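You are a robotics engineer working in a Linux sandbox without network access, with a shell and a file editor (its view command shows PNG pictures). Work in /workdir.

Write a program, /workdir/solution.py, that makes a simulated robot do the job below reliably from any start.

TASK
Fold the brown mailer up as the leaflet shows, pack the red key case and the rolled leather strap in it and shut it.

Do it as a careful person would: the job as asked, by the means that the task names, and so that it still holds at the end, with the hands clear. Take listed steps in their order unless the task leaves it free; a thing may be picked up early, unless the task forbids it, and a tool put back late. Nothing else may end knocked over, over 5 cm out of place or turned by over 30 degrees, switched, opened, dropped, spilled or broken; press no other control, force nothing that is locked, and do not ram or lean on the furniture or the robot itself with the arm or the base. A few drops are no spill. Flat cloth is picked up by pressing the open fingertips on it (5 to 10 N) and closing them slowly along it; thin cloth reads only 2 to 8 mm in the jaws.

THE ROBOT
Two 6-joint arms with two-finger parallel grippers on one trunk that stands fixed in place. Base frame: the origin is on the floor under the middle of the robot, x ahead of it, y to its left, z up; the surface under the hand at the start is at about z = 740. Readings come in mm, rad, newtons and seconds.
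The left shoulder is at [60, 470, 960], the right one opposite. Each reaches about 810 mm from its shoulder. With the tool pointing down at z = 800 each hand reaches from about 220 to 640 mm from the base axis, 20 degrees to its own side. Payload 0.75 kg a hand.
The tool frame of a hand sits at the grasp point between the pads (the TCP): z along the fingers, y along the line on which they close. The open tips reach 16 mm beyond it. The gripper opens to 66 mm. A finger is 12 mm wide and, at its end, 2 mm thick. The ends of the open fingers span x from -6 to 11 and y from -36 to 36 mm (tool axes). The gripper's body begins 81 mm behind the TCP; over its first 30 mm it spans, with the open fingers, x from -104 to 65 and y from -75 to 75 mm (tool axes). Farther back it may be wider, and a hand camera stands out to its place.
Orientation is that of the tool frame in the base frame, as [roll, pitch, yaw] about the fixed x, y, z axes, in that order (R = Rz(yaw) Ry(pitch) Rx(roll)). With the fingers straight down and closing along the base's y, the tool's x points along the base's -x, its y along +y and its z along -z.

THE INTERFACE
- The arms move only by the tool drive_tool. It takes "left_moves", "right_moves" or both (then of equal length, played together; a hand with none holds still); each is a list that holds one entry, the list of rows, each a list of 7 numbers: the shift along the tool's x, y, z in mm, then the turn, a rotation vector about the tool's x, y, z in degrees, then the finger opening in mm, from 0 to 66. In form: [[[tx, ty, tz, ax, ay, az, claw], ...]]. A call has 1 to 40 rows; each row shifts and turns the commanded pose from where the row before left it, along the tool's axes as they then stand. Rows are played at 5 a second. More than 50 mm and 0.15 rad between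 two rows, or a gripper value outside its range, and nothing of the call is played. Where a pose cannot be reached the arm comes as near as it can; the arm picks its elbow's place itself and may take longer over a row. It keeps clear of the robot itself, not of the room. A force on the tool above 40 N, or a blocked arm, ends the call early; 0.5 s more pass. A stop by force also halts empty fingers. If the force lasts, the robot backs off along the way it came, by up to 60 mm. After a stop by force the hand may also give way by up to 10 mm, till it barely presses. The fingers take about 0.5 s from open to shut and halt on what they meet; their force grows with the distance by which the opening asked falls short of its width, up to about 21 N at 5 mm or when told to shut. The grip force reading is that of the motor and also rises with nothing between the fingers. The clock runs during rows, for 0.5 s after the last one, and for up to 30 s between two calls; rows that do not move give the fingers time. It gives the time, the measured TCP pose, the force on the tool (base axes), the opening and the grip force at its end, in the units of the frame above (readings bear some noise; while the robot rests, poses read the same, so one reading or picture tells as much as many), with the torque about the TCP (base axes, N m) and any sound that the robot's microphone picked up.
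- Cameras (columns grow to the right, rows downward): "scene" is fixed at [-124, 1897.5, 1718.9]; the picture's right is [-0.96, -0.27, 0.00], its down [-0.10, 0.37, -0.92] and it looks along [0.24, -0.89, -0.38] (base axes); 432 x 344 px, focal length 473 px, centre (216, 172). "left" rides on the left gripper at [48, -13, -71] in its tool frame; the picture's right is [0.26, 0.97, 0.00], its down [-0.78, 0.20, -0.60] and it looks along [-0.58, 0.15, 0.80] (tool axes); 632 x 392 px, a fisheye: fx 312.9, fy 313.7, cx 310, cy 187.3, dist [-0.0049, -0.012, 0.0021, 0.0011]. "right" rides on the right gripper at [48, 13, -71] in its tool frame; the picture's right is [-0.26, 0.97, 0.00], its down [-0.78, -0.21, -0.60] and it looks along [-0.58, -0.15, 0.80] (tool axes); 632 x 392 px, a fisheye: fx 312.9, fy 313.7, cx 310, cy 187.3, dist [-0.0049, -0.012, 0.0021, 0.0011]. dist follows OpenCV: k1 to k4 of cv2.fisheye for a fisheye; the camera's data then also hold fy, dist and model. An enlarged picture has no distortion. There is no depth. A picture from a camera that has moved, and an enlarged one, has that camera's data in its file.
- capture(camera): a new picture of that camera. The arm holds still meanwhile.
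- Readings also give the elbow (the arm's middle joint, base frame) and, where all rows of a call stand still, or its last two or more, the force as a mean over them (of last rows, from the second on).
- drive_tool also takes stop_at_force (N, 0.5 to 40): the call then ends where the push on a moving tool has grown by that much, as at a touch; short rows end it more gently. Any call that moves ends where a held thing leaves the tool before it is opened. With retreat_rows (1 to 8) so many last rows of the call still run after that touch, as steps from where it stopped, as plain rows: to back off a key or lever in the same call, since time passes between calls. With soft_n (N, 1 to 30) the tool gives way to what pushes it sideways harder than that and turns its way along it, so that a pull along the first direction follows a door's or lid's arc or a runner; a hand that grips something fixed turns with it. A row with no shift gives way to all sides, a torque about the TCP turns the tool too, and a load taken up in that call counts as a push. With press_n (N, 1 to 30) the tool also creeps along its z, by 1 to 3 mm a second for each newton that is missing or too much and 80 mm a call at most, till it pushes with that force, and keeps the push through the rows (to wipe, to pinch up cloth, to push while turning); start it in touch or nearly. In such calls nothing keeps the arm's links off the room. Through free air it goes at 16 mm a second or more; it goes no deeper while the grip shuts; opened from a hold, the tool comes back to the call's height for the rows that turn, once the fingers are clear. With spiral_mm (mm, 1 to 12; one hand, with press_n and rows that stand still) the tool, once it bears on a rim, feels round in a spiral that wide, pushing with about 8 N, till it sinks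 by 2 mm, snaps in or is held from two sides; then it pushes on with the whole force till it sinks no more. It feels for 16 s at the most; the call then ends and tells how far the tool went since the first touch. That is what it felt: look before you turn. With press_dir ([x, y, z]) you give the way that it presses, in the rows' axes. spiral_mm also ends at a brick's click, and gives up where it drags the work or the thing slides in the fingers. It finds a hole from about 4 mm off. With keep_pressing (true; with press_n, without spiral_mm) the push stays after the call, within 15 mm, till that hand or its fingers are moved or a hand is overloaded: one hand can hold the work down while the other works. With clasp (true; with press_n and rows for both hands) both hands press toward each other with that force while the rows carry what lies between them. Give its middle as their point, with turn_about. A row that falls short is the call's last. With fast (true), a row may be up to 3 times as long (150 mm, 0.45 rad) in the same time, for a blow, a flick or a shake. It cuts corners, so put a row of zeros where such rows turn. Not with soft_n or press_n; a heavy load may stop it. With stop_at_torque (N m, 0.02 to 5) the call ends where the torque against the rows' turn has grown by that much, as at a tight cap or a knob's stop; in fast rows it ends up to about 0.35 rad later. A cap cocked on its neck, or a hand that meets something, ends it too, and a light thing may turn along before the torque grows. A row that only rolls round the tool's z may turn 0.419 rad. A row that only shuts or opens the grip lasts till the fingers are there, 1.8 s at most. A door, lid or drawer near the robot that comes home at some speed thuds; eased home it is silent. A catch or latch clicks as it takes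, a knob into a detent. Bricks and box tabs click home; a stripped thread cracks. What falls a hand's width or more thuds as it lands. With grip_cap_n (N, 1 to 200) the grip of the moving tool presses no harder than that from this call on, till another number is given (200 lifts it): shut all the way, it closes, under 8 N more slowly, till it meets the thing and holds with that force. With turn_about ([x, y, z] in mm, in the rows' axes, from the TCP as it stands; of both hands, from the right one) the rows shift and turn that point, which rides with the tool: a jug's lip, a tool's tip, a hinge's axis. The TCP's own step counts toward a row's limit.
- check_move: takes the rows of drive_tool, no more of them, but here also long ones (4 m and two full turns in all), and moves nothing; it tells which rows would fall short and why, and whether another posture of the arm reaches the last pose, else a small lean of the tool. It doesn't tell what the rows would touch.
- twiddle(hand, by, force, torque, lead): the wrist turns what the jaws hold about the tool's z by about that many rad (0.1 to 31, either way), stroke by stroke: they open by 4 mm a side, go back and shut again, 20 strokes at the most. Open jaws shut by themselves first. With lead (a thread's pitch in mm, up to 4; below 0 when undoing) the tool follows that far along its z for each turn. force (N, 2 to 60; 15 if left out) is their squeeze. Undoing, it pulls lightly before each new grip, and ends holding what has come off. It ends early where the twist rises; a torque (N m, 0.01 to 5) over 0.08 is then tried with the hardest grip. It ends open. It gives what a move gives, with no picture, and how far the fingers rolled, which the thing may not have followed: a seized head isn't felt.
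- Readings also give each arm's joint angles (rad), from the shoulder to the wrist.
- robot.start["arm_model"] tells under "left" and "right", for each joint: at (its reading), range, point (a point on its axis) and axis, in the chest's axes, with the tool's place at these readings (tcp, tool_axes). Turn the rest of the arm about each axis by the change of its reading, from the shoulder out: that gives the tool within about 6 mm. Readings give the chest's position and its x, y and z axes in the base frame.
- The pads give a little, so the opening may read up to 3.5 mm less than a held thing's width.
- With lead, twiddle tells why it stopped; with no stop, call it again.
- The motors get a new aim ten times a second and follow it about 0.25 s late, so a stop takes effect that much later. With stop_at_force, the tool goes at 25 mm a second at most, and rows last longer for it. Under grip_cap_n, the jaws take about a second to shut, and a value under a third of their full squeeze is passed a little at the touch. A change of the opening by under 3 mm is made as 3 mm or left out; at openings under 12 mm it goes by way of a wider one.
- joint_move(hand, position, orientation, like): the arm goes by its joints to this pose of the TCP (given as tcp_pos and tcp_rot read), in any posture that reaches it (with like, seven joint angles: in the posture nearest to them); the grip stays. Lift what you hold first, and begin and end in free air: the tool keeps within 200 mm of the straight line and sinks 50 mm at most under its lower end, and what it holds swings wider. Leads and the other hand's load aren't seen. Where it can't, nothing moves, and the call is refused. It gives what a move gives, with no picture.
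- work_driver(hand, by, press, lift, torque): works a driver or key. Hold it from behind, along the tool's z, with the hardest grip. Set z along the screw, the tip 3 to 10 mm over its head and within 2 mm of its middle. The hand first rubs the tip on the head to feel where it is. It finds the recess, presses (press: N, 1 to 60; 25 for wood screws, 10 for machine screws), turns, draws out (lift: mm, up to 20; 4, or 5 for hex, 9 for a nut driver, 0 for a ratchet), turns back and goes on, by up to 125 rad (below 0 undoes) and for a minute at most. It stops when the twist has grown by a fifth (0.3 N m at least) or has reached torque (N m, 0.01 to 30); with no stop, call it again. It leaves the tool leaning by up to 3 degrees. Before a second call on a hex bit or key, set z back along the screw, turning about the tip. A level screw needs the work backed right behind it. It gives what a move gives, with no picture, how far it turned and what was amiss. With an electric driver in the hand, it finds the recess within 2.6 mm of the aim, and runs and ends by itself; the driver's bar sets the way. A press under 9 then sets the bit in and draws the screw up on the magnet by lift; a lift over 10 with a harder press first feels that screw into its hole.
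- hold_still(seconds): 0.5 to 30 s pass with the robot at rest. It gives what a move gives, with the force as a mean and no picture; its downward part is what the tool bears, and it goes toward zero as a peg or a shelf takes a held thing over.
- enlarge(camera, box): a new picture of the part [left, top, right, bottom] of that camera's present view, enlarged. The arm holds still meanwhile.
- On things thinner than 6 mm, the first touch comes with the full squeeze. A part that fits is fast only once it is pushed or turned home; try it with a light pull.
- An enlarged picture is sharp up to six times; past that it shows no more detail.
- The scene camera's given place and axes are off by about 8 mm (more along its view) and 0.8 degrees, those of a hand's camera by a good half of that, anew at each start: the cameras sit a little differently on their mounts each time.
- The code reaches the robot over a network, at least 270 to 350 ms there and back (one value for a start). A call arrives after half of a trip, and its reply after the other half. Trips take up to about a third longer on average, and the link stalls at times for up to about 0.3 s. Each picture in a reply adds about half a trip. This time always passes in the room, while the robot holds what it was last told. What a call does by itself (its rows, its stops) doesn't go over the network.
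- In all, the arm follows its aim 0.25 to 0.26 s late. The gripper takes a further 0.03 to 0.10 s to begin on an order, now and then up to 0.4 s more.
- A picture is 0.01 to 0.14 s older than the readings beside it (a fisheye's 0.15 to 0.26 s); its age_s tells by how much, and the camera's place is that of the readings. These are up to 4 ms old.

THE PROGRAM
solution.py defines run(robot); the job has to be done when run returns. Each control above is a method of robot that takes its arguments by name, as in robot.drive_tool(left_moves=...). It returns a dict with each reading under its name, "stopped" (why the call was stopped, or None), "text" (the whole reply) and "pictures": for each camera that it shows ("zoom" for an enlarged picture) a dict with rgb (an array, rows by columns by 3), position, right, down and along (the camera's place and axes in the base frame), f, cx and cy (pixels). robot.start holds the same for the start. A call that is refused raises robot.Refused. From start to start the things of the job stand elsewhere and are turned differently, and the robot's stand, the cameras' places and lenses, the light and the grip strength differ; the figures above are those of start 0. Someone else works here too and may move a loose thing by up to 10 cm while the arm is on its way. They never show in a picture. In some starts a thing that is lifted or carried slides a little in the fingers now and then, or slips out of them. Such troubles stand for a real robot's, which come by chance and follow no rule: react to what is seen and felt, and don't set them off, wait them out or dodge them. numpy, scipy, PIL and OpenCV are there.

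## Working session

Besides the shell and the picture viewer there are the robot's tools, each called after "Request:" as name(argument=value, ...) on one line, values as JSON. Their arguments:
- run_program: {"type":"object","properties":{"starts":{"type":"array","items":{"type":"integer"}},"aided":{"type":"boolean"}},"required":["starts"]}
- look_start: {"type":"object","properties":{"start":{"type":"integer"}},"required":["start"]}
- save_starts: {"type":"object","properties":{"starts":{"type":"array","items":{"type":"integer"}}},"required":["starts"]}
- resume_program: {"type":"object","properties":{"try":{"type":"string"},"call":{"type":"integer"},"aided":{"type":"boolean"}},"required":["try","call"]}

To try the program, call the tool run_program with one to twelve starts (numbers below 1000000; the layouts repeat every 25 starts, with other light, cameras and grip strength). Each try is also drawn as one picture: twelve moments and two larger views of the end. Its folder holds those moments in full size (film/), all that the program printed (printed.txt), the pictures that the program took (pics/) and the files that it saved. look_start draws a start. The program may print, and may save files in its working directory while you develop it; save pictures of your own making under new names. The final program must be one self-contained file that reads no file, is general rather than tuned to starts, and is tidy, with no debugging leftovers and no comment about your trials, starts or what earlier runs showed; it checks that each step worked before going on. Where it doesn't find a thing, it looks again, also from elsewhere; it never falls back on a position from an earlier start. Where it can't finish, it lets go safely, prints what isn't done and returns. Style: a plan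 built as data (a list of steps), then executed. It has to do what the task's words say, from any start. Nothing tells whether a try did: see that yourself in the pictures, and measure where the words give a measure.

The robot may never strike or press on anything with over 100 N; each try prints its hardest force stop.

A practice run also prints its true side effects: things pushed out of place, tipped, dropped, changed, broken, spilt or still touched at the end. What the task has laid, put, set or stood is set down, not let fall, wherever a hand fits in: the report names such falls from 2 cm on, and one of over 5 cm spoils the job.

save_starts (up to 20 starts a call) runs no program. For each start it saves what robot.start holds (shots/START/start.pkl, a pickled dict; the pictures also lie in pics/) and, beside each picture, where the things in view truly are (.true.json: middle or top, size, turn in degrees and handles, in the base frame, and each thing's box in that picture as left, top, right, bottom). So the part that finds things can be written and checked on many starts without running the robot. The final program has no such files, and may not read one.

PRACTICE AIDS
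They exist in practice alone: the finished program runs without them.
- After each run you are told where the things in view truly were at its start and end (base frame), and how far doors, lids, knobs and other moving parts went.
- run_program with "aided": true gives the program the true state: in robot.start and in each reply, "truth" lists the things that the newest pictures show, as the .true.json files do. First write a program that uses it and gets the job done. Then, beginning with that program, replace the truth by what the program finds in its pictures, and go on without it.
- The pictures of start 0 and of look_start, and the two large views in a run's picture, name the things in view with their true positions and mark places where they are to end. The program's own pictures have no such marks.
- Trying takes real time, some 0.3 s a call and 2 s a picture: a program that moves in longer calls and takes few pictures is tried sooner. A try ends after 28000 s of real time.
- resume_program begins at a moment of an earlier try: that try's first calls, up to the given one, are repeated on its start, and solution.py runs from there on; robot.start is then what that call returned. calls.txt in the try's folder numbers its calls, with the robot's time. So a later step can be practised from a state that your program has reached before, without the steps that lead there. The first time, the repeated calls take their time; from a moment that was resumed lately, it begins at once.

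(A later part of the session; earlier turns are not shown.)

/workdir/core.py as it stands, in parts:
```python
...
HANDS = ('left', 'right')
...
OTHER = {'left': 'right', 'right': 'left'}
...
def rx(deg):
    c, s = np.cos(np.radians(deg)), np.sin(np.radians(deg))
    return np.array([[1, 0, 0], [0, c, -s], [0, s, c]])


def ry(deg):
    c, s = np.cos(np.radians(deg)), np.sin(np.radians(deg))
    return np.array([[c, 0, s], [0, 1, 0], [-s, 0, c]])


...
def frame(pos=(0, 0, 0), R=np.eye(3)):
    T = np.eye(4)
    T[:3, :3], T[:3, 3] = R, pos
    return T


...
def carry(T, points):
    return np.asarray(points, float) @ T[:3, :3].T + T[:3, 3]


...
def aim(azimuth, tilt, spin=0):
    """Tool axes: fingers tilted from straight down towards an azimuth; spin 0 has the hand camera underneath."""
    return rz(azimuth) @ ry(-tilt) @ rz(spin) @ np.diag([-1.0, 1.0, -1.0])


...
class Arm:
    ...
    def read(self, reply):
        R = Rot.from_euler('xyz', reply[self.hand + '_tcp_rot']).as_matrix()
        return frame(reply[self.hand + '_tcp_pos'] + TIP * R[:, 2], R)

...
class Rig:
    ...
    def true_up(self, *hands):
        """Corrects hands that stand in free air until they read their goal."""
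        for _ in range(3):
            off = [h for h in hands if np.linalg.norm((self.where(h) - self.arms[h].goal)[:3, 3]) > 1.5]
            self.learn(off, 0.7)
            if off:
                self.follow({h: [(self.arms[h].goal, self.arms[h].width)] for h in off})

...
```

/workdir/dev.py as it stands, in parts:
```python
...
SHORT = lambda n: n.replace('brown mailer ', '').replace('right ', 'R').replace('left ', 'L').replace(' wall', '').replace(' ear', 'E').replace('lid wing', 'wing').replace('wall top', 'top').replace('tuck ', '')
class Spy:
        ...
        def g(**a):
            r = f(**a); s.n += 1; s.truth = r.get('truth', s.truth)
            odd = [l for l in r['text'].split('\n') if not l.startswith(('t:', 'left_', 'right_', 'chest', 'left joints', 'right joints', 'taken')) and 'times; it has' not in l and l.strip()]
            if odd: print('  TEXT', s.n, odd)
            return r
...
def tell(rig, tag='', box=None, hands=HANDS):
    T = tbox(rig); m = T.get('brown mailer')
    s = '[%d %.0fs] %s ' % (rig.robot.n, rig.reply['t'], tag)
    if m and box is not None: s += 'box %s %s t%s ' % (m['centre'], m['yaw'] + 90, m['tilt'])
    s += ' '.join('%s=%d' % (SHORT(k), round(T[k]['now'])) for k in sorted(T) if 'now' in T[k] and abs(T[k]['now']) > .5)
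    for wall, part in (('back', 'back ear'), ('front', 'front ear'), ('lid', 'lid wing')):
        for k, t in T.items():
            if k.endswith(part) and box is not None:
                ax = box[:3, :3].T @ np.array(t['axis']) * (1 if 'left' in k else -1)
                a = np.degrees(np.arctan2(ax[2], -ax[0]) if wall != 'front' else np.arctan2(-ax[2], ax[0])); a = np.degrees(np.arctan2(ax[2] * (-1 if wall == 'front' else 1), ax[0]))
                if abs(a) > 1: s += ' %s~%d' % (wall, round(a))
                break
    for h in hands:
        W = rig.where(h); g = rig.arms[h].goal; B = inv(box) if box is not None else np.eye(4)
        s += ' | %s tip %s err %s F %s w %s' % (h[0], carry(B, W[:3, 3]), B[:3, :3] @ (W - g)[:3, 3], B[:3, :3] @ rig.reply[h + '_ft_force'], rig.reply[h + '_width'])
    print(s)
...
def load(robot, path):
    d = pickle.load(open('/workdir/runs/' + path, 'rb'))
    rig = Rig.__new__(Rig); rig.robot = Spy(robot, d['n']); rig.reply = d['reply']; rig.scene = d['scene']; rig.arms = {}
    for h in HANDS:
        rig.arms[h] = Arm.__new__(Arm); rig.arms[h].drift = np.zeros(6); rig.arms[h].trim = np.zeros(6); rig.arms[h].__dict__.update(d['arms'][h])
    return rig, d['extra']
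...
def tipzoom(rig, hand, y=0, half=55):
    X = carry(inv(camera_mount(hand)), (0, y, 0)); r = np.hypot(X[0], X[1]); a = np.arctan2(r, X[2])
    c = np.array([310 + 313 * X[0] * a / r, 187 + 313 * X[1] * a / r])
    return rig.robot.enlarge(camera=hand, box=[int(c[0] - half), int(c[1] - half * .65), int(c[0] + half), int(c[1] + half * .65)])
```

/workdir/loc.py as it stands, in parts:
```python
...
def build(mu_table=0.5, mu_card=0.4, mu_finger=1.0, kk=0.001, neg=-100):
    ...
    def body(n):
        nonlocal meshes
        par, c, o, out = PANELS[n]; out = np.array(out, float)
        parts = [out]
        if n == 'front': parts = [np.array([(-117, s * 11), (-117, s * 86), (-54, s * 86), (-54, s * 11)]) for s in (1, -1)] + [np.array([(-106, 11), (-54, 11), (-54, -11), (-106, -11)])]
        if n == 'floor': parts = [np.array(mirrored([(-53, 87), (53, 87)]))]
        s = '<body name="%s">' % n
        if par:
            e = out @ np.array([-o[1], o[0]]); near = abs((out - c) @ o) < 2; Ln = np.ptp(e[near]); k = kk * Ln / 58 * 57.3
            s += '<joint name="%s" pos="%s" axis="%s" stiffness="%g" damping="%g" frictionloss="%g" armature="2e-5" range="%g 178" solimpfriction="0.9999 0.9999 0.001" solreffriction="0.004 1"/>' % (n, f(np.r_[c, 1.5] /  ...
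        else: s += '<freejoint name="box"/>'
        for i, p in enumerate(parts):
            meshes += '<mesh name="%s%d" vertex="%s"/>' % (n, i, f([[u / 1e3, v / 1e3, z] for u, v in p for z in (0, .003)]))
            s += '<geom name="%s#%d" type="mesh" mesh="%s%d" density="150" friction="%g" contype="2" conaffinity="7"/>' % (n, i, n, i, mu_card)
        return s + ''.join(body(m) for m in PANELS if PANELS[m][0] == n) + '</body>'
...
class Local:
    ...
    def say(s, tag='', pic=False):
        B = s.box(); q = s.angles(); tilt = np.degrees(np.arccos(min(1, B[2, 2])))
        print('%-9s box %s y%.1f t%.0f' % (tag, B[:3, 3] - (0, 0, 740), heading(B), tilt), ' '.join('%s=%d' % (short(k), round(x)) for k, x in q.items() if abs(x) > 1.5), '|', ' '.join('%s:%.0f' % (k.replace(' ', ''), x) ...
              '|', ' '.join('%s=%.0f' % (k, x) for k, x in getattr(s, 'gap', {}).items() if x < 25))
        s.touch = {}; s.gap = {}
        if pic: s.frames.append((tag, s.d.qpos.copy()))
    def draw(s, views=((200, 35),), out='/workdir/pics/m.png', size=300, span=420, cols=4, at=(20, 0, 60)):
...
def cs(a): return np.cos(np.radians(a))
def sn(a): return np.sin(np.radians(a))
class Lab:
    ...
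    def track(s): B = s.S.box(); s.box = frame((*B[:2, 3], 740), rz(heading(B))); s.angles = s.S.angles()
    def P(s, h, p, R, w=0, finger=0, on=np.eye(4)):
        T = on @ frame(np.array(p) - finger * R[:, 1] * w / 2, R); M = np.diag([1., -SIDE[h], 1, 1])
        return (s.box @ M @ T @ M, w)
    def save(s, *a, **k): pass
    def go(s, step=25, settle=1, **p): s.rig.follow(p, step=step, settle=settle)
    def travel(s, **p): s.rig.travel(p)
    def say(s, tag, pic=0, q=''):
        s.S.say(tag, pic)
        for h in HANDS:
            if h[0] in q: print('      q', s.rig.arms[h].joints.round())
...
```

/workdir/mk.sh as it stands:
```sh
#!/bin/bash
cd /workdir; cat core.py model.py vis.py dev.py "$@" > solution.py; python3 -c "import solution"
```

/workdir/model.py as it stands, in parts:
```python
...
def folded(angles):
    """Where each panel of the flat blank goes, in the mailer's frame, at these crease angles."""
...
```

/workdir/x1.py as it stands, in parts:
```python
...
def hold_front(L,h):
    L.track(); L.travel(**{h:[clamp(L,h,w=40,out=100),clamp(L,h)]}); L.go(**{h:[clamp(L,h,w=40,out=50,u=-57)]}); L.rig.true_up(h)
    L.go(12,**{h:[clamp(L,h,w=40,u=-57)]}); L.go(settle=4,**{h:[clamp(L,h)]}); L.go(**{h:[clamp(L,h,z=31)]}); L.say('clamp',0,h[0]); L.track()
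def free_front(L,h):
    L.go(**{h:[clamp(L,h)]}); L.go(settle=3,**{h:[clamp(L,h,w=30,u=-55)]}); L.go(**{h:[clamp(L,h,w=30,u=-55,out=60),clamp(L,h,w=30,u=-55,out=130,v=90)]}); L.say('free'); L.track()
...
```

```bash
cd /workdir; head -n 32 runs/032_start13/printed.txt | cut -c1-230; ls runs/032_start13 runs/032_start13/pics
```

```text
[71 157s] in box [384.0, -38.0, 742.0] 0.0 t0 LbackE=40 RbackE=43 | l tip [97.7 97.4 14.1] err [-0.3  0.9  1.5] F [-9.3  7.2  4.3] w 22.0 | r tip [ 97.1 -96.7  11.4] err [-0.9 -0.2 -1.2] F [-8.1 -3.9  4.4] w 22.0
[72 159s] pinch box [384.0, -39.0, 742.0] 1.0 t0 back=6 LbackE=44 RbackE=44 back~7 lid~7 | l tip [96.9 97.5 18.7] err [0.8 1.  0.1] F [12.4 -6.6 -6.4] w 2.8 | r tip [ 96.9 -95.7  18.4] err [ 0.9  0.8 -0.2] F [10.2  5.7 -6.7] w 2.4
[73 163s] th90 box [383.0, -40.0, 742.0] 1.0 t1 back=88 LbackE=-1 RbackE=1 back~89 lid~89 | l tip [ 52.  100.1  47.3] err [-2.  -0.9  1.8] F [-6.7  2.9  5.1] w 2.0 | r tip [  54.1 -101.4   44.9] err [ 0.1 -0.4 -0.6] F [-5.7 -1.4  
[74 164s] moved box [419.0, -29.0, 742.0] 2.0 t0 back=89 LbackE=-2 RbackE=2 back~89 lid~89 | l tip [50.7 99.4 45.9] err [-3.3 -1.6  0.4] F [-9.   4.1  5.1] w 2.0 | r tip [  55.4 -102.6   44. ] err [ 1.4 -1.6 -1.5] F [-7.  -2.   5.
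[75 168s] th140 box [419.0, -26.0, 742.0] 0.0 t0 back=139 LbackE=-31 RbackE=-31 back~139 lid~139 | l tip [24.1 98.5 37.2] err [-1.5 -0.2  1.1] F [ 9.  -5.4 -6. ] w 2.0 | r tip [ 25.7 -98.8  35.6] err [ 0.  -0.1 -0.5] F [ 9.2  3.8 
[77 170s] th153 box [419.0, -27.0, 742.0] 0.0 t1 back=150 LbackE=-37 RbackE=-37 back~151 lid~151 | l tip [18.7 96.7 34. ] err [-0.5 -1.1  3.9] F [ 7.3 -5.8 -4.2] w 2.0 | r tip [ 20.9 -98.4  32.1] err [ 1.7 -0.6  2.1] F [ 6.4  1.8 
[78 174s] back box [420.0, -26.0, 742.0] 1.0 t0 back=90 back~89 lid~89 | l tip [ 52.8 101.   46.2] err [-1.2  0.   0.7] F [ 9.3 -4.6 -6.1] w 2.0 | r tip [  54.2 -101.3   43.8] err [ 0.2 -0.3 -1.7] F [ 7.6  2.1 -3.3] w 2.0
[81 178s] off box [420.0, -26.0, 741.0] 1.0 t0  back~80 front~1 lid~80
saved back at call 81
[83 185s] park box [420.0, -26.0, 741.0] 1.0 t0  back~80 front~1 lid~80
saved park at call 83
[91 207s] lift box [429.0, -22.0, 742.0] -2.0 t0 back=78 LfrontE=86 back~78 | l tip [-77.3  75.4  48.3] err [2.7 2.  0.3] F [-5.5  9.4  1.8] w 30.0
[92 210s] rel box [430.0, -22.0, 742.0] -2.0 t0 back=78 LfrontE=42 back~78 lid~78
[101 233s] lift box [437.0, -27.0, 742.0] 0.0 t0 back=77 LfrontE=42 RfrontE=82 back~77 | r tip [-78.  -75.9  47.4] err [ 2.  -2.5 -0.6] F [-5.6 -7.9  2.3] w 30.0
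[102 236s] rel box [437.0, -28.0, 742.0] 0.0 t0 back=77 LfrontE=42 RfrontE=40 back~77 lid~77
[104 239s] ears box [436.0, -27.0, 741.0] 0.0 t0 LfrontE=42 RfrontE=40 back~77 lid~77
saved fears at call 104
[110 252s] in box [436.0, -27.0, 741.0] 0.0 t0 back=77 LfrontE=42 RfrontE=40 back~77 | l tip [-99.5  97.1  13. ] err [-1.5  0.6  0.3] F [-1.7  3.9  4.2] w 22.0 | r tip [-96.4 -96.4  12.3] err [ 1.6  0.1 -0.3] F [-3.  -4.3  4.4] w 
[111 253s] pinch box [435.0, -27.0, 742.0] 0.0 t0 back=76 front=6 LfrontE=45 RfrontE=45 back~76 front~6 | l tip [-98.8  95.7  19. ] err [-2.7 -0.9  0.3] F [-1.8  2.2 -5.7] w 2.4 | r tip [-95.3 -95.1  18.4] err [ 0.8  1.4 -0.2] F [
[112 258s] th90 box [438.0, -27.0, 743.0] 1.0 t1 front=89 LfrontE=1 Louter=1 back~76 front~89 lid~76 | l tip [-54.7 100.8  46.5] err [-0.7 -0.2  1. ] F [ 1.9 -0.2  3. ] w 2.0 | r tip [ -52.5 -100.    45.8] err [1.5 1.  0.3] F [2. 
[113 261s] th140 box [439.0, -26.0, 742.0] 2.0 t1 front=139 LfrontE=-30 Louter=1 RfrontE=-32 back~76 front~139 lid~76 | l tip [-25.   98.9  37.5] err [0.7 0.2 1.3] F [-5.   2.7  5.2] w 2.0 | r tip [-23.8 -97.8  36.1] err [ 1.9  0.
[115 263s] th153 box [440.0, -27.0, 743.0] 2.0 t2 front=150 LfrontE=-36 Louter=1 RfrontE=-38 back~74 front~151 lid~74 | l tip [-17.5  97.5  33.7] err [ 1.6 -0.3  3.6] F [-5.9  3.9  7.3] w 2.0 | r tip [-16.6 -97.6  32.4] err [2.5 0
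[116 268s] back box [437.0, -27.0, 743.0] 2.0 t1 front=90 LfrontE=2 Louter=1 RfrontE=-2 back~75 front~90 lid~75 | l tip [-56.1 100.1  46. ] err [-2.1 -0.9  0.5] F [-6.4  3.9  5.6] w 2.0 | r tip [ -51.9 -101.2   45.7] err [ 2.1 -0.
[119 271s] off box [437.0, -27.0, 741.0] 2.0 t0 LfrontE=2 Louter=1 RfrontE=-2 back~75 front~83 lid~75
saved front at call 119
[125 288s] clamp box [438.0, -28.0, 742.0] 2.0 t0 back=74 front=90 LfrontE=2 Louter=1 RfrontE=-2 back~74 front~89 | l tip [-53.   32.2  34. ] err [ 1.  -2.8  3. ] F [-1.6  3.2  5.2] w 2.0
[129 294s] behind box [438.0, -28.0, 741.0] 2.0 t0 back=74 front=90 LfrontE=2 RbackE=3 RfrontE=-2 back~74 front~90 lid~74 | r tip [  73.2 -119.    44. ] err [-0.8  0.  -0. ] F [-7.8 -2.6  5.2] w 0.0
[131 298s] 90 box [438.0, -29.0, 741.0] 2.0 t0 back=81 front=90 LfrontE=2 RbackE=89 RfrontE=-2 back~81 front~89 lid~81 | r tip [ 47.9 -88.8  44.2] err [ 2.4 -3.8  0.2] F [-8.2 -3.9  4.2] w 40.8
[134 302s] squeeze box [441.0, -26.0, 741.0] 4.0 t0 back=88 front=90 LfrontE=2 RbackE=172 RfrontE=-2 back~88 front~90 lid~88 | r tip [ 60.1 -69.6  43.9] err [ 7.6 -7.6 -0.1] F [-8.6 -4.9  6.3] w 4.0
[136 307s] out box [439.0, -29.0, 741.0] 2.0 t0 back=80 front=90 LfrontE=2 RbackE=95 RfrontE=-2 back~80 front~89 lid~80
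[140 314s] behind box [439.0, -29.0, 741.0] 2.0 t0 back=80 front=90 LfrontE=2 RbackE=95 RfrontE=-2 back~80 front~89 | r tip [ -73.5 -120.8   43.2] err [ 0.5 -1.8 -0.8] F [-5.8 -2.   5.8] w 0.0
[142 317s] 90 box [441.0, -28.0, 741.0] 3.0 t0 back=79 front=89 LfrontE=2 RbackE=95 RfrontE=83 back~79 front~89 lid~78 | r tip [-42.2 -89.6  42.1] err [ 3.3 -4.6 -1.9] F [-6.4 -4.4  4.6] w 40.8
runs/032_start13:
calls.txt
film
film.png
pics
printed.txt
solution.py
st_back.pkl
st_fears.pkl
st_front.pkl
st_leftears.pkl
st_park.pkl
st_rightears.pkl

runs/032_start13/pics:
090_zoom.json
090_zoom.png
102_zoom.json
102_zoom.png
107_zoom.json
107_zoom.png
110_zoom.json
110_zoom.png
135_zoom.json
135_zoom.png
148_zoom.json
148_zoom.png
152_zoom.json
152_zoom.png
166_zoom.json
166_zoom.png
169_zoom.json
169_zoom.png
178_zoom.json
178_zoom.png
181_zoom.json
181_zoom.png
203_zoom.json
203_zoom.png
206_zoom.json
206_zoom.png
213_zoom.json
213_zoom.png
217_zoom.json
217_zoom.png
```

View /workdir/runs/032_start13/film.png

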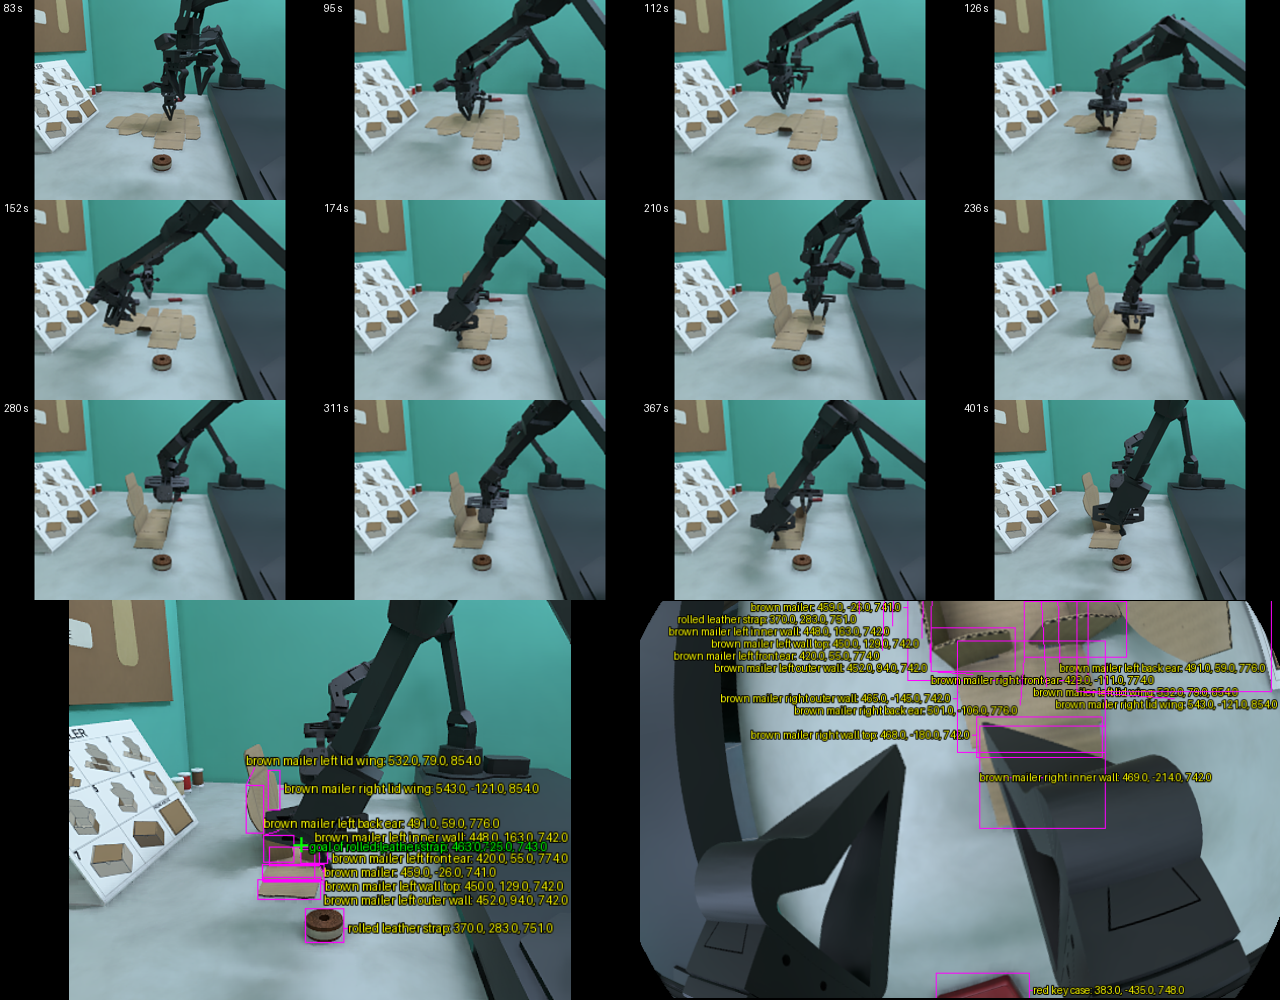

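```bash
cd /workdir; cat >> x1.py <<'E'
def strip(a,d,u,rb=36,ra=27):
    m=folded({'right outer':a,'right top':d/2,'right inner':d/2})
    return carry(m['right outer'],(u,-88.3-ra,0)),carry(m['right inner'],(u,-158.1-rb,0))
def side_lift(L,h,u=-35):
    Q=lambda r,a,z=0:L.P(h,(u,-156-r*cs(a),z+r*sn(a)),aim(90,12,90),30,1)
    L.travel(**{h:[Q(74,0,70),Q(40,90)]}); L.go(**{h:[Q(71,0,5)]}); L.rig.true_up(h); L.go(4,**{h:[Q(69,0,-1),Q(48,0,-1)]}); L.say('pin',0,h[0])
    L.go(8,**{h:[Q(64-o,a,1) for a,o in ((0,16),(15,16),(30,14),(45,10),(60,8),(75,8),(90,8))]}); L.say('lift',1,h[0])
    T=lambda a,d:L.P(h,strip(a,d,u,46)[1],aim(90,12,90),30,1)
    L.go(12,**{h:[T(20,90),T(40,90),T(60,90),T(80,90)]}); L.say('push',1,h[0])
    L.go(**{h:[T(60,70),T(45,50),L.P(h,(u,-160,140),aim(90,12,90),30,1)]}); L.say('rel',1)
def side_fold(L,h,u=-15):
    F=lambda p,tilt,w:L.P(h,p,aim(90,tilt,90),w,-1)
    def S(d,dz=0,grip=0):
        A,B=strip(90,d,u); g=B-A
        return L.P(h,(A+B)/2+(0,0,dz),aim(90,np.degrees(np.arctan2(g[2],g[1])),90),max(0,np.linalg.norm(g)-grip))
    B=lambda a,d:strip(a,d,u)[1]
    L.go(**{h:[F((u,-170,140),40,40),F((u,-160,85),45,50)]}); L.rig.true_up(h)
    L.go(10,**{h:[F(B(42,45),45,55),F(B(60,65),45,55),F(B(75,80),45,55),S(90)]}); L.say('up',1,h[0])
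    L.go(8,**{h:[S(d) for d in (105,120,135,150,165)]}); L.say('165',1,h[0])
    L.go(6,**{h:[S(172,-6),S(178,-10)]}); L.go(settle=4,**{h:[S(180,-10,20)]}); L.say('squeeze',1,h[0])
    L.go(settle=3,**{h:[S(180,-10,-16)]}); L.go(**{h:[S(180,80,-16),L.P(h,(u-20,-170,140),aim(90,0,90),26)]}); L.say('off',1)
def script5(L,hands=('left','right'),held=False):
    for h in hands:
        if not held: hold_front(L,OTHER[h])
        held=False
        side_lift(L,h); L.track(); side_fold(L,h); L.save(h+'roll'); free_front(L,OTHER[h])
E
cat > l1.py <<'E'
exec(open('loc.py').read()); exec(open('x1.py').read())
S=Local(frame((440,-25,740)),angles={'back':78,'front':83,**{h+' '+w+' ear':95 for h in HANDS for w in ('back','front')}})
try: L=Lab(S); script5(L,('left',))
finally: S.draw(((180,15),),cols=4,size=300,at=(0,90,60))
E
time python3 l1.py
```

```text
clamp     box [440.6 -25.   -0. ] y-0.1 t0 front=90 back=74 LfrontE=95 LbackE=95 RfrontE=95 RbackE=95 | Rf+1~front:22 Rf-1~front:23 | 
      q [43. 48. 44. 43. 33. 99.]
pin       box [442.7 -25.1  -0. ] y-0.2 t0 front=90 back=74 LfrontE=95 LbackE=95 RfrontE=95 RbackE=95 | Lf-1~Linner:3 Lf-1~table:17 Rf+1~front:22 Rf-1~front:24 | 
      q [-37.  47.  46. -16.  38. 155.]
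lift      box [443.8 -28.1  -0. ] y-0.3 t0 front=90 back=74 LfrontE=95 LbackE=95 Louter=84 Ltop=-51 Linner=-43 RfrontE=95 RbackE=95 | Lf+1~Linner:7 Lf-1~Linner:11 Lf-1~table:17 Rf+1~front:22 Rf-1~front:24 | 
      q [-42.  45.  34. -12.  49. 146.]
push      box [460.  -54.4  -0.1] y-2.3 t0 front=90 back=74 LfrontE=95 LbackE=95 Louter=91 Ltop=21 Linner=-110 RfrontE=95 RbackE=95 | Lf+1~Linner:13 Lf-1~Linner:46 LfrontE~Louter:39 Rf+1~front:24 Rf-1~front:27 front~Louter:11 | 
      q [-50.  57.  19.  -9.  62. 133.]
rel       box [442.6 -36.2   1.3] y-0.3 t1 front=89 back=73 LfrontE=94 LbackE=95 Louter=43 Ltop=10 Linner=-41 RfrontE=95 RbackE=95 | Lf+1~Linner:16 Lf-1~Linner:44 LfrontE~Louter:35 Rf+1~front:25 Rf-1~front:25 front~Louter:9 | Traceback (most recent call last):
  File "/workdir/l1.py", line 3, in <module>
    try: L=Lab(S); script5(L,('left',))
                   ~~~~~~~^^^^^^^^^^^^^
  File "<string>", line 83, in script5
  File "<string>", line 74, in side_fold
  File "<string>", line 156, in go
  File "<string>", line 225, in follow
  File "<string>", line 241, in play
Trouble: the left hand cannot reach [424. 143. 870.], joints [-29.  33.  34. -43.  47. 178.]

real	0m9.782s
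user	0m9.643s
sys	0m0.128s
```

```bash
cd /workdir; cat > r1.py <<'E'
def run(robot):
    rig,ex=load(robot,'032_start13/st_leftears.pkl'); L=Lab(rig,ex['box'],ex['G']); L.track()
    h='left'; u=-35
    try:
        Q=lambda o,z:L.P(h,(u,-o,z),aim(90,12,-90),40,-1)
        L.travel(**{h:[Q(230,70),Q(200,40)]}); L.go(**{h:[Q(230,5)]}); L.rig.true_up(h); L.go(4,**{h:[Q(228,-1)]}); L.say('down',0,'l'); tipzoom(rig,h)
        for o in (215,207,199,190):
            L.go(4,**{h:[Q(o,-1)]}); L.say('push%d'%o,o==190,'l')
        L.go(8,**{h:[Q(225,2),Q(235,5)]}); L.say('rel',1,'l'); rig.robot.capture(camera=h)
    except Trouble as e: print('TROUBLE',e); L.say('trouble',1,'lr')
E
./mk.sh x1.py r1.py
```

```text
(no output)
```

Request:
resume_program(try="032_start13", call=179, aided=true)

```text
start 13: the program ran to its end; ended at 417 s after 13 calls; force stops 0; side effects: order box front is still touched; picture: runs/033_start13/film.png
truly, at the start (base frame, mm): brown mailer middle [320.0, -93.0, 741.0], turned -85.0 degrees; red key case middle [383.0, -435.0, 748.0], turned 19.0 degrees; brown mailer inside top [324.0, -93.0, 743.0], turned -85.0 degrees; rolled leather strap middle [370.0, 283.0, 751.0], turned -90.0 degrees; brown mailer right inner wall middle [337.0, -281.0, 741.0], turned to 0.0 degrees (shut 90.0, open 0.0); brown mailer right wall top middle [334.0, -247.0, 741.0], turned to 0.0 degrees (shut 90.0, open 0.0); brown mailer right outer wall middle [331.0, -213.0, 741.0], turned to -0.0 degrees (shut 90.0, open 0.0); brown mailer right back ear middle [414.0, -193.0, 741.0], turned to 0.0 degrees (shut 90.0, open 0.0); brown mailer left back ear middle [393.0, 23.0, 741.0], turned to 0.0 degrees (shut 90.0, open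 0.0); brown mailer left outer wall middle [308.0, 26.0, 741.0], turned to -0.0 degrees (shut 90.0, open 0.0); brown mailer left wall top middle [305.0, 61.0, 741.0], turned to 0.0 degrees (shut 90.0, open 0.0); brown mailer right front ear middle [246.0, -209.0, 741.0], turned to -0.0 degrees (shut 90.0, open 0.0); brown mailer left inner wall middle [302.0, 95.0, 741.0], turned to 0.0 degrees (shut 90.0, open 0.0); brown mailer left lid wing middle [479.0, 23.0, 741.0], turned to 0.0 degrees (shut 90.0, open 0.0); brown mailer back wall middle [405.0, -85.0, 741.0], turned to -0.0 degrees (shut 90.0, open 0.0); brown mailer left front ear middle [226.0, 7.0, 741.0], turned to -0.0 degrees (shut 90.0, open 0.0)
truly, at the end (base frame, mm): brown mailer middle [456.0, -26.0, 741.0], turned -87.0 degrees; red key case middle [383.0, -435.0, 748.0], turned 19.0 degrees; brown mailer inside top [460.0, -26.0, 743.0], turned -87.0 degrees; rolled leather strap middle [370.0, 283.0, 751.0], turned -90.0 degrees; brown mailer front wall middle [401.0, -29.0, 773.0], turned to 88.9 degrees (shut 90.0, open 0.0); brown mailer right front ear middle [430.0, -111.0, 772.0], turned to 94.5 degrees (shut 90.0, open 0.0); brown mailer left inner wall middle [445.0, 163.0, 742.0], turned to -0.6 degrees (shut 90.0, open 0.0); brown mailer left wall top middle [447.0, 129.0, 742.0], turned to -0.6 degrees (shut 90.0, open 0.0); brown mailer right back ear middle [499.0, -106.0, 777.0], turned to 94.6 degrees (shut 90.0, open 0.0); brown mailer right outer wall middle [463.0, -146.0, 742.0], turned to 0.2 degrees (shut 90.0, open 0.0); brown mailer left outer wall middle [449.0, 94.0, 742.0], turned to 0.7 degrees (shut 90.0, open 0.0); brown mailer back wall middle [518.0, -22.0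, 772.0], turned to 75.6 degrees (shut 90.0, open 0.0); brown mailer left front ear middle [420.0, 55.0, 772.0], turned to 94.9 degrees (shut 90.0, open 0.0); brown mailer right wall top middle [465.0, -180.0, 742.0], turned to -0.0 degrees (shut 90.0, open 0.0); brown mailer left back ear middle [489.0, 59.0, 777.0], turned to 95.5 degrees (shut 90.0, open 0.0); brown mailer lid middle [538.0, -21.0, 853.0], turned to -0.0 degrees (shut 90.0, open 0.0)
truly, parts that move: brown mailer right inner wall turns from 90 (shut) to 0 (open) degrees: 0 at the start, 0 to 0 on the way, -0 at the end; brown mailer right wall top turns from 90 (shut) to 0 (open) degrees: 0 at the start, 0 to 0 on the way, -0 at the end; brown mailer right outer wall turns from 90 (shut) to 0 (open) degrees: -0 at the start, -0 to 0.4 on the way, 0.2 at the end; brown mailer right back ear turns from 90 (shut) to 0 (open) degrees: 0 at the start, -37 to 172 on the way, 94.6 at the end; brown mailer left back ear turns from 90 (shut) to 0 (open) degrees: 0 at the start, -37 to 172 on the way, 95.5 at the end; brown mailer left outer wall turns from 90 (shut) to 0 (open) degrees: -0 at the start, -0 to 1.1 on the way, 0.7 at the end; brown mailer left wall top turns from 90 (shut) to 0 (open) degrees: 0 at the start, -1 to 0 on the way, -0.6 at the end; brown mailer right front ear turns from 90 (shut) to 0 (open) degrees: -0 at the start, -37.6 to 172 on the way, 94.5 at the end
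[183 406s] down box [456.0, -26.0, 741.0] 3.0 t0 back=78 front=89 LbackE=96 LfrontE=95 RbackE=95 RfrontE=94 back~78 front~89 | l tip [-35.1 208.2   4.5] err [-0.1 -0.2  1.4] F [-5.4  5.7  5.8] w 40.0
[185 408s] push215 box [457.0, -26.0, 741.0] 2.0 t0 back=78 front=89 LbackE=96 LfrontE=95 RbackE=95 RfrontE=94 back~78 front~89 | l tip [-32.4 201.9   4.3] err [2.6 6.5 1.1] F [-6.9  8.8  6.4] w 40.4
[186 410s] push207 box [459.0, -29.0, 741.0] 2.0 t0 back=78 front=89 LbackE=96 LfrontE=95 RbackE=95 RfrontE=94 back~78 front~89 | l tip [-28.3 199.4   4.4] err [ 6.7 12.   1.3] F [-9.5 14.   9.3] w 41.2
[187 411s] push199 box [461.0, -31.0, 741.0] 1.0 t0 back=77 front=90 LbackE=96 LfrontE=95 RbackE=95 RfrontE=94 back~77 front~89 | l tip [-23.8 196.7   4.2] err [11.2 17.2  1. ] F [-8.8 16.1  9.2] w 41.6
[189 413s] push190 box [463.0, -34.0, 742.0] 1.0 t0 back=77 front=90 LbackE=96 LfrontE=95 Linner=-1 Louter=1 Ltop=-1 RbackE=95 RfrontE=94 back~77 front~89 | l tip [-19.8 193.7   4.4] err [15.2 23.3  1.2] F [-10.9  19.9  13.1] w 42.0
[191 416s] rel box [456.0, -26.0, 741.0] 3.0 t0 back=76 front=89 LbackE=96 LfrontE=95 Linner=-1 Louter=1 Ltop=-1 RbackE=95 RfrontE=94 back~76 front~89 | l tip [-35.7 214.7   8.4] err [-0.7 -0.7 -0.8] F [ 8.2 -6.5 -5.1] w 39.6
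```

```bash
cd /workdir; python3 - <<'E'
s=open('loc.py').read()
s=s.replace('range="%g 178"','range="%g %g"').replace("k * np.radians(10), neg)","k * np.radians(10), -1 if n.endswith(('top', 'inner')) else neg, 150 if n in ('front', 'back') else 172)")
open('loc.py','w').write(s)
s=open('x1.py').read()
i=s.index('def side_lift'); j=s.index('def script5')
s=s[:i]+'''def side_lift(L,h,u=-35):
    R=aim(90,12,-90)
    Q=lambda r,a,z=0:L.P(h,(u,-156-r*cs(a),z+r*sn(a)),R,30,-1)
    L.travel(**{h:[Q(76,0,70),Q(40,90)]}); L.go(**{h:[Q(73,0,5)]}); L.rig.true_up(h); L.go(4,**{h:[Q(71,0,-1),Q(50,0,-1)]}); L.say('pin',0,h[0])
    L.go(8,**{h:[Q(64-o,a,1) for a,o in ((0,14),(15,14),(30,13),(45,10),(60,8),(75,8),(90,8))]}); L.say('lift',1,h[0])
    T=lambda a,d,l:L.P(h,strip(a,d,u,46)[1],ry(-l)@R,30,-1)
    L.go(12,**{h:[T(20,90,5),T(40,90,15),T(60,90,20),T(80,90,20)]}); L.say('push',1,h[0])
    L.go(**{h:[T(60,70,20),T(45,50,20),L.P(h,(u,-160,140),ry(-20)@R,30,-1)]}); L.say('rel',1)
def side_fold(L,h,u=-3,lean=20):
    R=lambda t:rx(t)@ry(-lean)@aim(90,0,-90)
    F=lambda p,tilt,w:L.P(h,p,R(tilt),w,1)
    def S(d,dz=0,grip=0):
        A,B=strip(90,d,u); g=B-A
        return L.P(h,(A+B)/2+(0,0,dz),R(np.degrees(np.arctan2(g[2],g[1]))),max(0,np.linalg.norm(g)-grip))
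    B=lambda a,d:strip(a,d,u)[1]
    L.go(**{h:[F((u,-170,140),40,40),F((u,-160,85),45,50)]}); L.rig.true_up(h)
    L.go(10,**{h:[F(B(42,45),45,55),F(B(60,65),45,55),F(B(75,80),45,55),S(90)]}); L.say('up',1,h[0])
    L.go(8,**{h:[S(d) for d in (105,120,135,150,165)]}); L.say('165',1,h[0])
    L.go(6,**{h:[S(172,-6),S(178,-10)]}); L.go(settle=4,**{h:[S(180,-10,20)]}); L.say('squeeze',1,h[0])
    L.go(settle=3,**{h:[S(180,-10,-16)]}); L.go(**{h:[S(180,80,-16),L.P(h,(u-20,-170,140),R(0),26)]}); L.say('off',1)
'''+s[j:]
open('x1.py','w').write(s)
E
time python3 l1.py
```

```text
clamp     box [440.6 -25.   -0. ] y-0.1 t0 front=90 back=74 LfrontE=95 LbackE=95 RfrontE=95 RbackE=95 | Rf+1~front:22 Rf-1~front:23 | 
      q [43. 48. 44. 43. 33. 99.]
pin       box [441.8 -24.9  -0. ] y-0.1 t0 front=90 back=74 LfrontE=95 LbackE=95 RfrontE=95 RbackE=95 | Lf+1~Linner:1 Lf+1~table:36 Rf+1~front:22 Rf-1~front:24 | 
      q [-37.  47.  46. -16.  38. -25.]
lift      box [446.6 -34.7   0.2] y-0.6 t0 front=90 back=74 LfrontE=95 LbackE=95 Louter=60 Ltop=-28 Linner=-28 RfrontE=95 RbackE=95 | Lf+1~Linner:21 Lf+1~table:16 Lf-1~Linner:9 Rf+1~front:21 Rf-1~front:25 | 
      q [-42.  45.  34. -12.  49. -34.]
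push      box [445.4 -32.4  -0.1] y-0.4 t0 front=90 back=74 LfrontE=95 LbackE=95 Louter=91 Ltop=44 Linner=-7 RfrontE=95 RbackE=95 | Lf+1~Linner:41 Lf-1~Linner:14 LfrontE~Louter:16 Rf+1~front:24 Rf-1~front:25 front~Louter:2 | 
      q [-57.  49.  28.  14.  42. -63.]
rel       box [443.6 -30.4   0.3] y-0.3 t0 front=90 back=73 LfrontE=95 LbackE=95 Louter=44 Ltop=19 Linner=3 RfrontE=95 RbackE=95 | Lf+1~Linner:37 Lf-1~Linner:17 LfrontE~Louter:14 Rf+1~front:23 Rf-1~front:23 front~Louter:1 | 
up        box [446.6 -34.1   0.1] y-0.9 t0 front=90 back=71 LfrontE=95 LbackE=95 Louter=86 Ltop=-3 Linner=-4 RfrontE=95 RbackE=95 | Lf+1~Linner:2 Lf+1~Louter:17 Lf+1~Ltop:3 Lf-1~Linner:22 Lrail~Linner:9 Rf+1~front:24 Rf-1~front:24 | 
      q [ -43.   48.   50. -113.   16.   57.]
165       box [447.1 -35.1   0.2] y-0.9 t0 front=90 back=71 lid=-2 LfrontE=94 LbackE=95 Louter=67 Ltop=14 Linner=48 RfrontE=95 RbackE=95 | Lf+1~Louter:15 Lf+1~Ltop:11 Lf-1~Linner:38 Lrail~Linner:38 LfrontE~Louter:7 Rf+1~front:25 Rf-1~front:25 | Lpitch=25
      q [-52.  55.  34.  18.  39. -65.]
squeeze   box [448.3 -37.6   0.3] y-1.0 t0 front=90 back=71 lid=-2 LfrontE=94 LbackE=95 Louter=56 Ltop=33 Linner=52 RfrontE=95 RbackE=95 | Lf+1~Louter:18 Lf+1~Ltop:13 Lf-1~Linner:19 Lrail~Linner:20 Rf+1~front:25 Rf-1~front:25 | 
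      q [-53.  59.  32.  22.  48. -66.]
off       box [443.8 -34.4   0.5] y-0.4 t0 front=89 back=70 LfrontE=94 LbackE=95 Louter=45 Ltop=19 Linner=23 RfrontE=95 RbackE=95 | Lf+1~Linner:1 Lf+1~Louter:16 Lf+1~Ltop:13 Lf-1~Linner:25 Lrail~Linner:15 Rf+1~front:25 Rf-1~front:24 | 
free      box [443.3 -38.5  -0. ] y-0.3 t0 front=84 back=69 LfrontE=94 LbackE=95 Louter=44 Ltop=19 Linner=23 RfrontE=95 RbackE=95 | Rf+1~front:23 Rf-1~front:22 | 
real	0m20.050s
user	0m19.704s
sys	0m0.203s
```

```bash
cd /workdir; sed -i 's/solimpfriction="0.9999 0.9999 0.001"/solimplimit="0.9999 0.9999 0.001" solreflimit="0.002 1" solimpfriction="0.9999 0.9999 0.001"/' loc.py; time python3 l1.py | grep -v '^   ' | sed 's/LfrontE=9. LbackE=9. //; s/RfrontE=9. RbackE=9. //'
```

```text
clamp     box [440.6 -25.   -0. ] y-0.1 t0 front=90 back=74 | Rf+1~front:22 Rf-1~front:23 | 
pin       box [441.8 -24.9  -0. ] y-0.1 t0 front=90 back=74 | Lf+1~Linner:1 Lf+1~table:36 Rf+1~front:22 Rf-1~front:24 | 
lift      box [448.5 -39.2   0.1] y-0.6 t0 front=90 back=73 Louter=26 | Lf+1~Linner:35 Lf+1~table:16 Rf+1~front:22 Rf-1~front:25 | 
push      box [442.8 -34.5   0.5] y-0.1 t0 front=90 back=72 Louter=79 Ltop=51 Linner=41 | Lf+1~Linner:54 Rf+1~front:22 Rf-1~front:26 | 
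rel       box [442.5 -33.8   0.5] y-0.3 t1 front=89 back=72 Louter=38 Ltop=23 Linner=18 | Lf+1~Linner:2 Rf+1~front:22 Rf-1~front:23 | 
up        box [443.6 -34.6   0.4] y-0.3 t0 front=90 back=71 Louter=90 Ltop=49 Linner=41 | Lf+1~Louter:6 Lf-1~Linner:2 LfrontE~Louter:0 Rf+1~front:25 Rf-1~front:26 | 
165       box [443.5 -35.    0.4] y-0.3 t0 front=90 back=71 LfrontE=90 LbackE=89 Louter=89 Ltop=56 Linner=107 | Lf+1~Louter:7 Lf-1~Linner:5 LbackE~Linner:36 LbackE~Louter:1 LbackE~Ltop:55 LfrontE~Linner:2 LfrontE~Louter:0 Rf+1~front:23 Rf-1~front:23 | Lpitch=25
squeeze   box [444.4 -35.6  -0. ] y-0.2 t0 front=90 back=74 Louter=89 Ltop=86 Linner=95 | Lf+1~Louter:37 Lf-1~Linner:37 LbackE~Linner:64 LbackE~Louter:1 LbackE~Ltop:228 LfrontE~Linner:10 LfrontE~Louter:1 Rf+1~front:24 Rf-1~front:23 | hands=23
off       box [443.7 -34.4   0.1] y-0.3 t0 front=90 back=80 Louter=89 Ltop=87 Linner=90 | Lf+1~Louter:19 Lf-1~Linner:9 LbackE~Linner:23 LbackE~Louter:0 LbackE~Ltop:199 LfrontE~Linner:7 LfrontE~Louter:1 Rf+1~front:21 Rf-1~front:21 | hands=21
free      box [442.2 -41.7  -0. ] y-0.2 t0 front=84 back=82 Louter=89 Ltop=89 Linner=90 | LbackE~Linner:4 LbackE~Ltop:49 LfrontE~Linner:2 LfrontE~Louter:1 Rf+1~front:22 Rf-1~front:21 floor~Linner:1 | 
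real	0m16.742s
user	0m16.820s
sys	0m0.113s
```

```bash
cd /workdir; python3 - <<'E'
s=open('x1.py').read()
i=s.index('def side_lift'); j=s.index('def script5')
s=s[:i]+'''def side_lift(L,h,u=-35,top=48):
    R=aim(90,12,-90)
    Q=lambda r,a,z=0:L.P(h,(u,-88.3-r*cs(a),z+r*sn(a)),R,30,-1)
    L.travel(**{h:[Q(144,0,70),Q(120,top)]}); L.go(**{h:[Q(141,0,5)]}); L.rig.true_up(h); L.go(4,**{h:[Q(139,0,-1),Q(118,0,-1)]}); L.say('pin',0,h[0])
    L.go(8,**{h:[Q(132-o,a,1) for a,o in ((0,14),(10,15),(20,16),(30,17),(40,19),(top,21))]}); L.say('lift',1,h[0])
    L.go(**{h:[Q(118,top-12),Q(135,top-15),Q(160,top-20)]}); L.say('rel',1)
def side_fold(L,h,u=-3,lean=20):
    R=lambda t,l=lean:rx(t)@ry(-l)@aim(90,0,-90)
    F=lambda p,tilt,w,l=lean:L.P(h,p,R(tilt,l),w,1)
    def S(d,dz=0,grip=0):
        A,B=strip(90,d,u); g=B-A
        return L.P(h,(A+B)/2+(0,0,dz),R(np.degrees(np.arctan2(g[2],g[1]))),max(0,np.linalg.norm(g)-grip))
    B=lambda a,d:strip(a,d,u)[1]
    L.go(**{h:[F((u,-235,60),30,0,0),F((u,-228,12),30,0,0)]}); L.rig.true_up(h); L.say('under',1,h[0])
    L.go(10,**{h:[F((u,-205,12),30,0,0),F((u,-185,42),32,0,5),F((u,-160,64),35,20,15),F(B(42,50),40,40)]}); L.say('mid',1,h[0])
    L.go(10,**{h:[F(B(60,65),45,55),F(B(75,80),45,55),S(90)]}); L.say('up',1,h[0])
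    L.go(8,**{h:[S(d) for d in (105,120,135,150,165)]}); L.say('165',1,h[0])
    L.go(6,**{h:[S(172,-6),S(178,-10)]}); L.go(settle=4,**{h:[S(180,-10,20)]}); L.say('squeeze',1,h[0])
    L.go(settle=3,**{h:[S(180,-10,-16)]}); L.go(**{h:[S(180,80,-16),L.P(h,(u-20,-170,140),R(0),26)]}); L.say('off',1)
'''+s[j:]
open('x1.py','w').write(s)
E
time python3 l1.py | grep -v '^   ' | sed 's/LfrontE=9. LbackE=9. //; s/RfrontE=9. RbackE=9. //'
```

```text
clamp     box [440.6 -25.   -0. ] y-0.1 t0 front=90 back=74 | Rf+1~front:22 Rf-1~front:23 | 
pin       box [441.9 -24.9  -0. ] y-0.1 t0 front=90 back=74 | Lf+1~Linner:3 Lf+1~table:36 Rf+1~front:22 Rf-1~front:24 | 
lift      box [443.5 -27.6   0. ] y-0.2 t0 front=90 back=73 Louter=4 Ltop=9 Linner=9 | Lf+1~Linner:14 Lf+1~table:15 Rf+1~front:24 Rf-1~front:26 | 
rel       box [443.7 -27.6  -0. ] y-0.2 t0 front=90 back=73 Louter=4 Ltop=9 Linner=9 | Rf+1~front:21 Rf-1~front:21 | 
under     box [443.9 -27.5   0. ] y-0.2 t0 front=90 back=73 Louter=4 Ltop=9 Linner=9 | Rf+1~front:21 Rf-1~front:21 | 
mid       box [444.1 -28.5  -0. ] y-0.4 t0 front=90 back=72 Louter=40 Ltop=30 Linner=26 | Lf-1~Linner:12 Rf+1~front:23 Rf-1~front:25 | 
up        box [444.3 -28.5  -0. ] y-0.4 t0 front=90 back=72 Louter=90 Ltop=49 Linner=40 | Lf+1~Louter:3 Lf-1~Linner:1 LfrontE~Louter:1 Rf+1~front:21 Rf-1~front:22 | 
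165       box [444.5 -29.   -0. ] y-0.5 t0 front=90 back=73 LfrontE=90 LbackE=89 Louter=89 Ltop=59 Linner=104 | Lf+1~Louter:8 Lf-1~Linner:5 LbackE~Linner:29 LbackE~Louter:1 LbackE~Ltop:45 LfrontE~Linner:2 Rf+1~front:23 Rf-1~front:23 | Lpitch=25
squeeze   box [444.8 -29.1  -0. ] y-0.3 t0 front=90 back=77 Louter=89 Ltop=87 Linner=94 | Lf+1~Louter:28 Lf-1~Linner:32 Lf-1~Ltop:7 LbackE~Linner:45 LbackE~Louter:1 LbackE~Ltop:208 LfrontE~Linner:7 LfrontE~Louter:1 Rf+1~front:23 Rf-1~front:23 | 
off       box [444.4 -28.6   0. ] y-0.3 t0 front=90 back=82 Louter=89 Ltop=89 Linner=90 | Lf+1~Louter:23 Lf-1~Linner:20 LbackE~Linner:10 LbackE~Louter:1 LbackE~Ltop:155 LfrontE~Linner:7 LfrontE~Louter:1 Rf+1~front:22 Rf-1~front:23 floor~Linner:1 | 
free      box [444.  -29.9  -0. ] y-0.1 t0 front=84 back=82 Louter=90 Ltop=89 Linner=90 | LbackE~Linner:0 LbackE~Ltop:8 Rf+1~front:23 Rf-1~front:23 floor~Linner:2 | 
real	0m19.824s
user	0m19.764s
sys	0m0.126s
```

```bash
cd /workdir; cat > r1.py <<'E'
def run(robot):
    rig,ex=load(robot,'032_start13/st_leftears.pkl'); L=Lab(rig,ex['box'],ex['G']); L.track()
    try: script5(L,('left','right'),True)
    except Trouble as e: print('TROUBLE',e); L.say('trouble',1,'lr')
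E
python3 - <<'E'
s=open('/workdir/dev.py').read()
s=s.replace("if 'now' in T[k] and abs(T[k]['now']) > .5)","if 'now' in T[k] and abs(T[k]['now']) > .5 and not (k.endswith('ear') and 88 < T[k]['now'] < 98) and SHORT(k) not in ('back','front'))")
open('/workdir/dev.py','w').write(s)
E
./mk.sh x1.py r1.py
```

```text
(no output)
```

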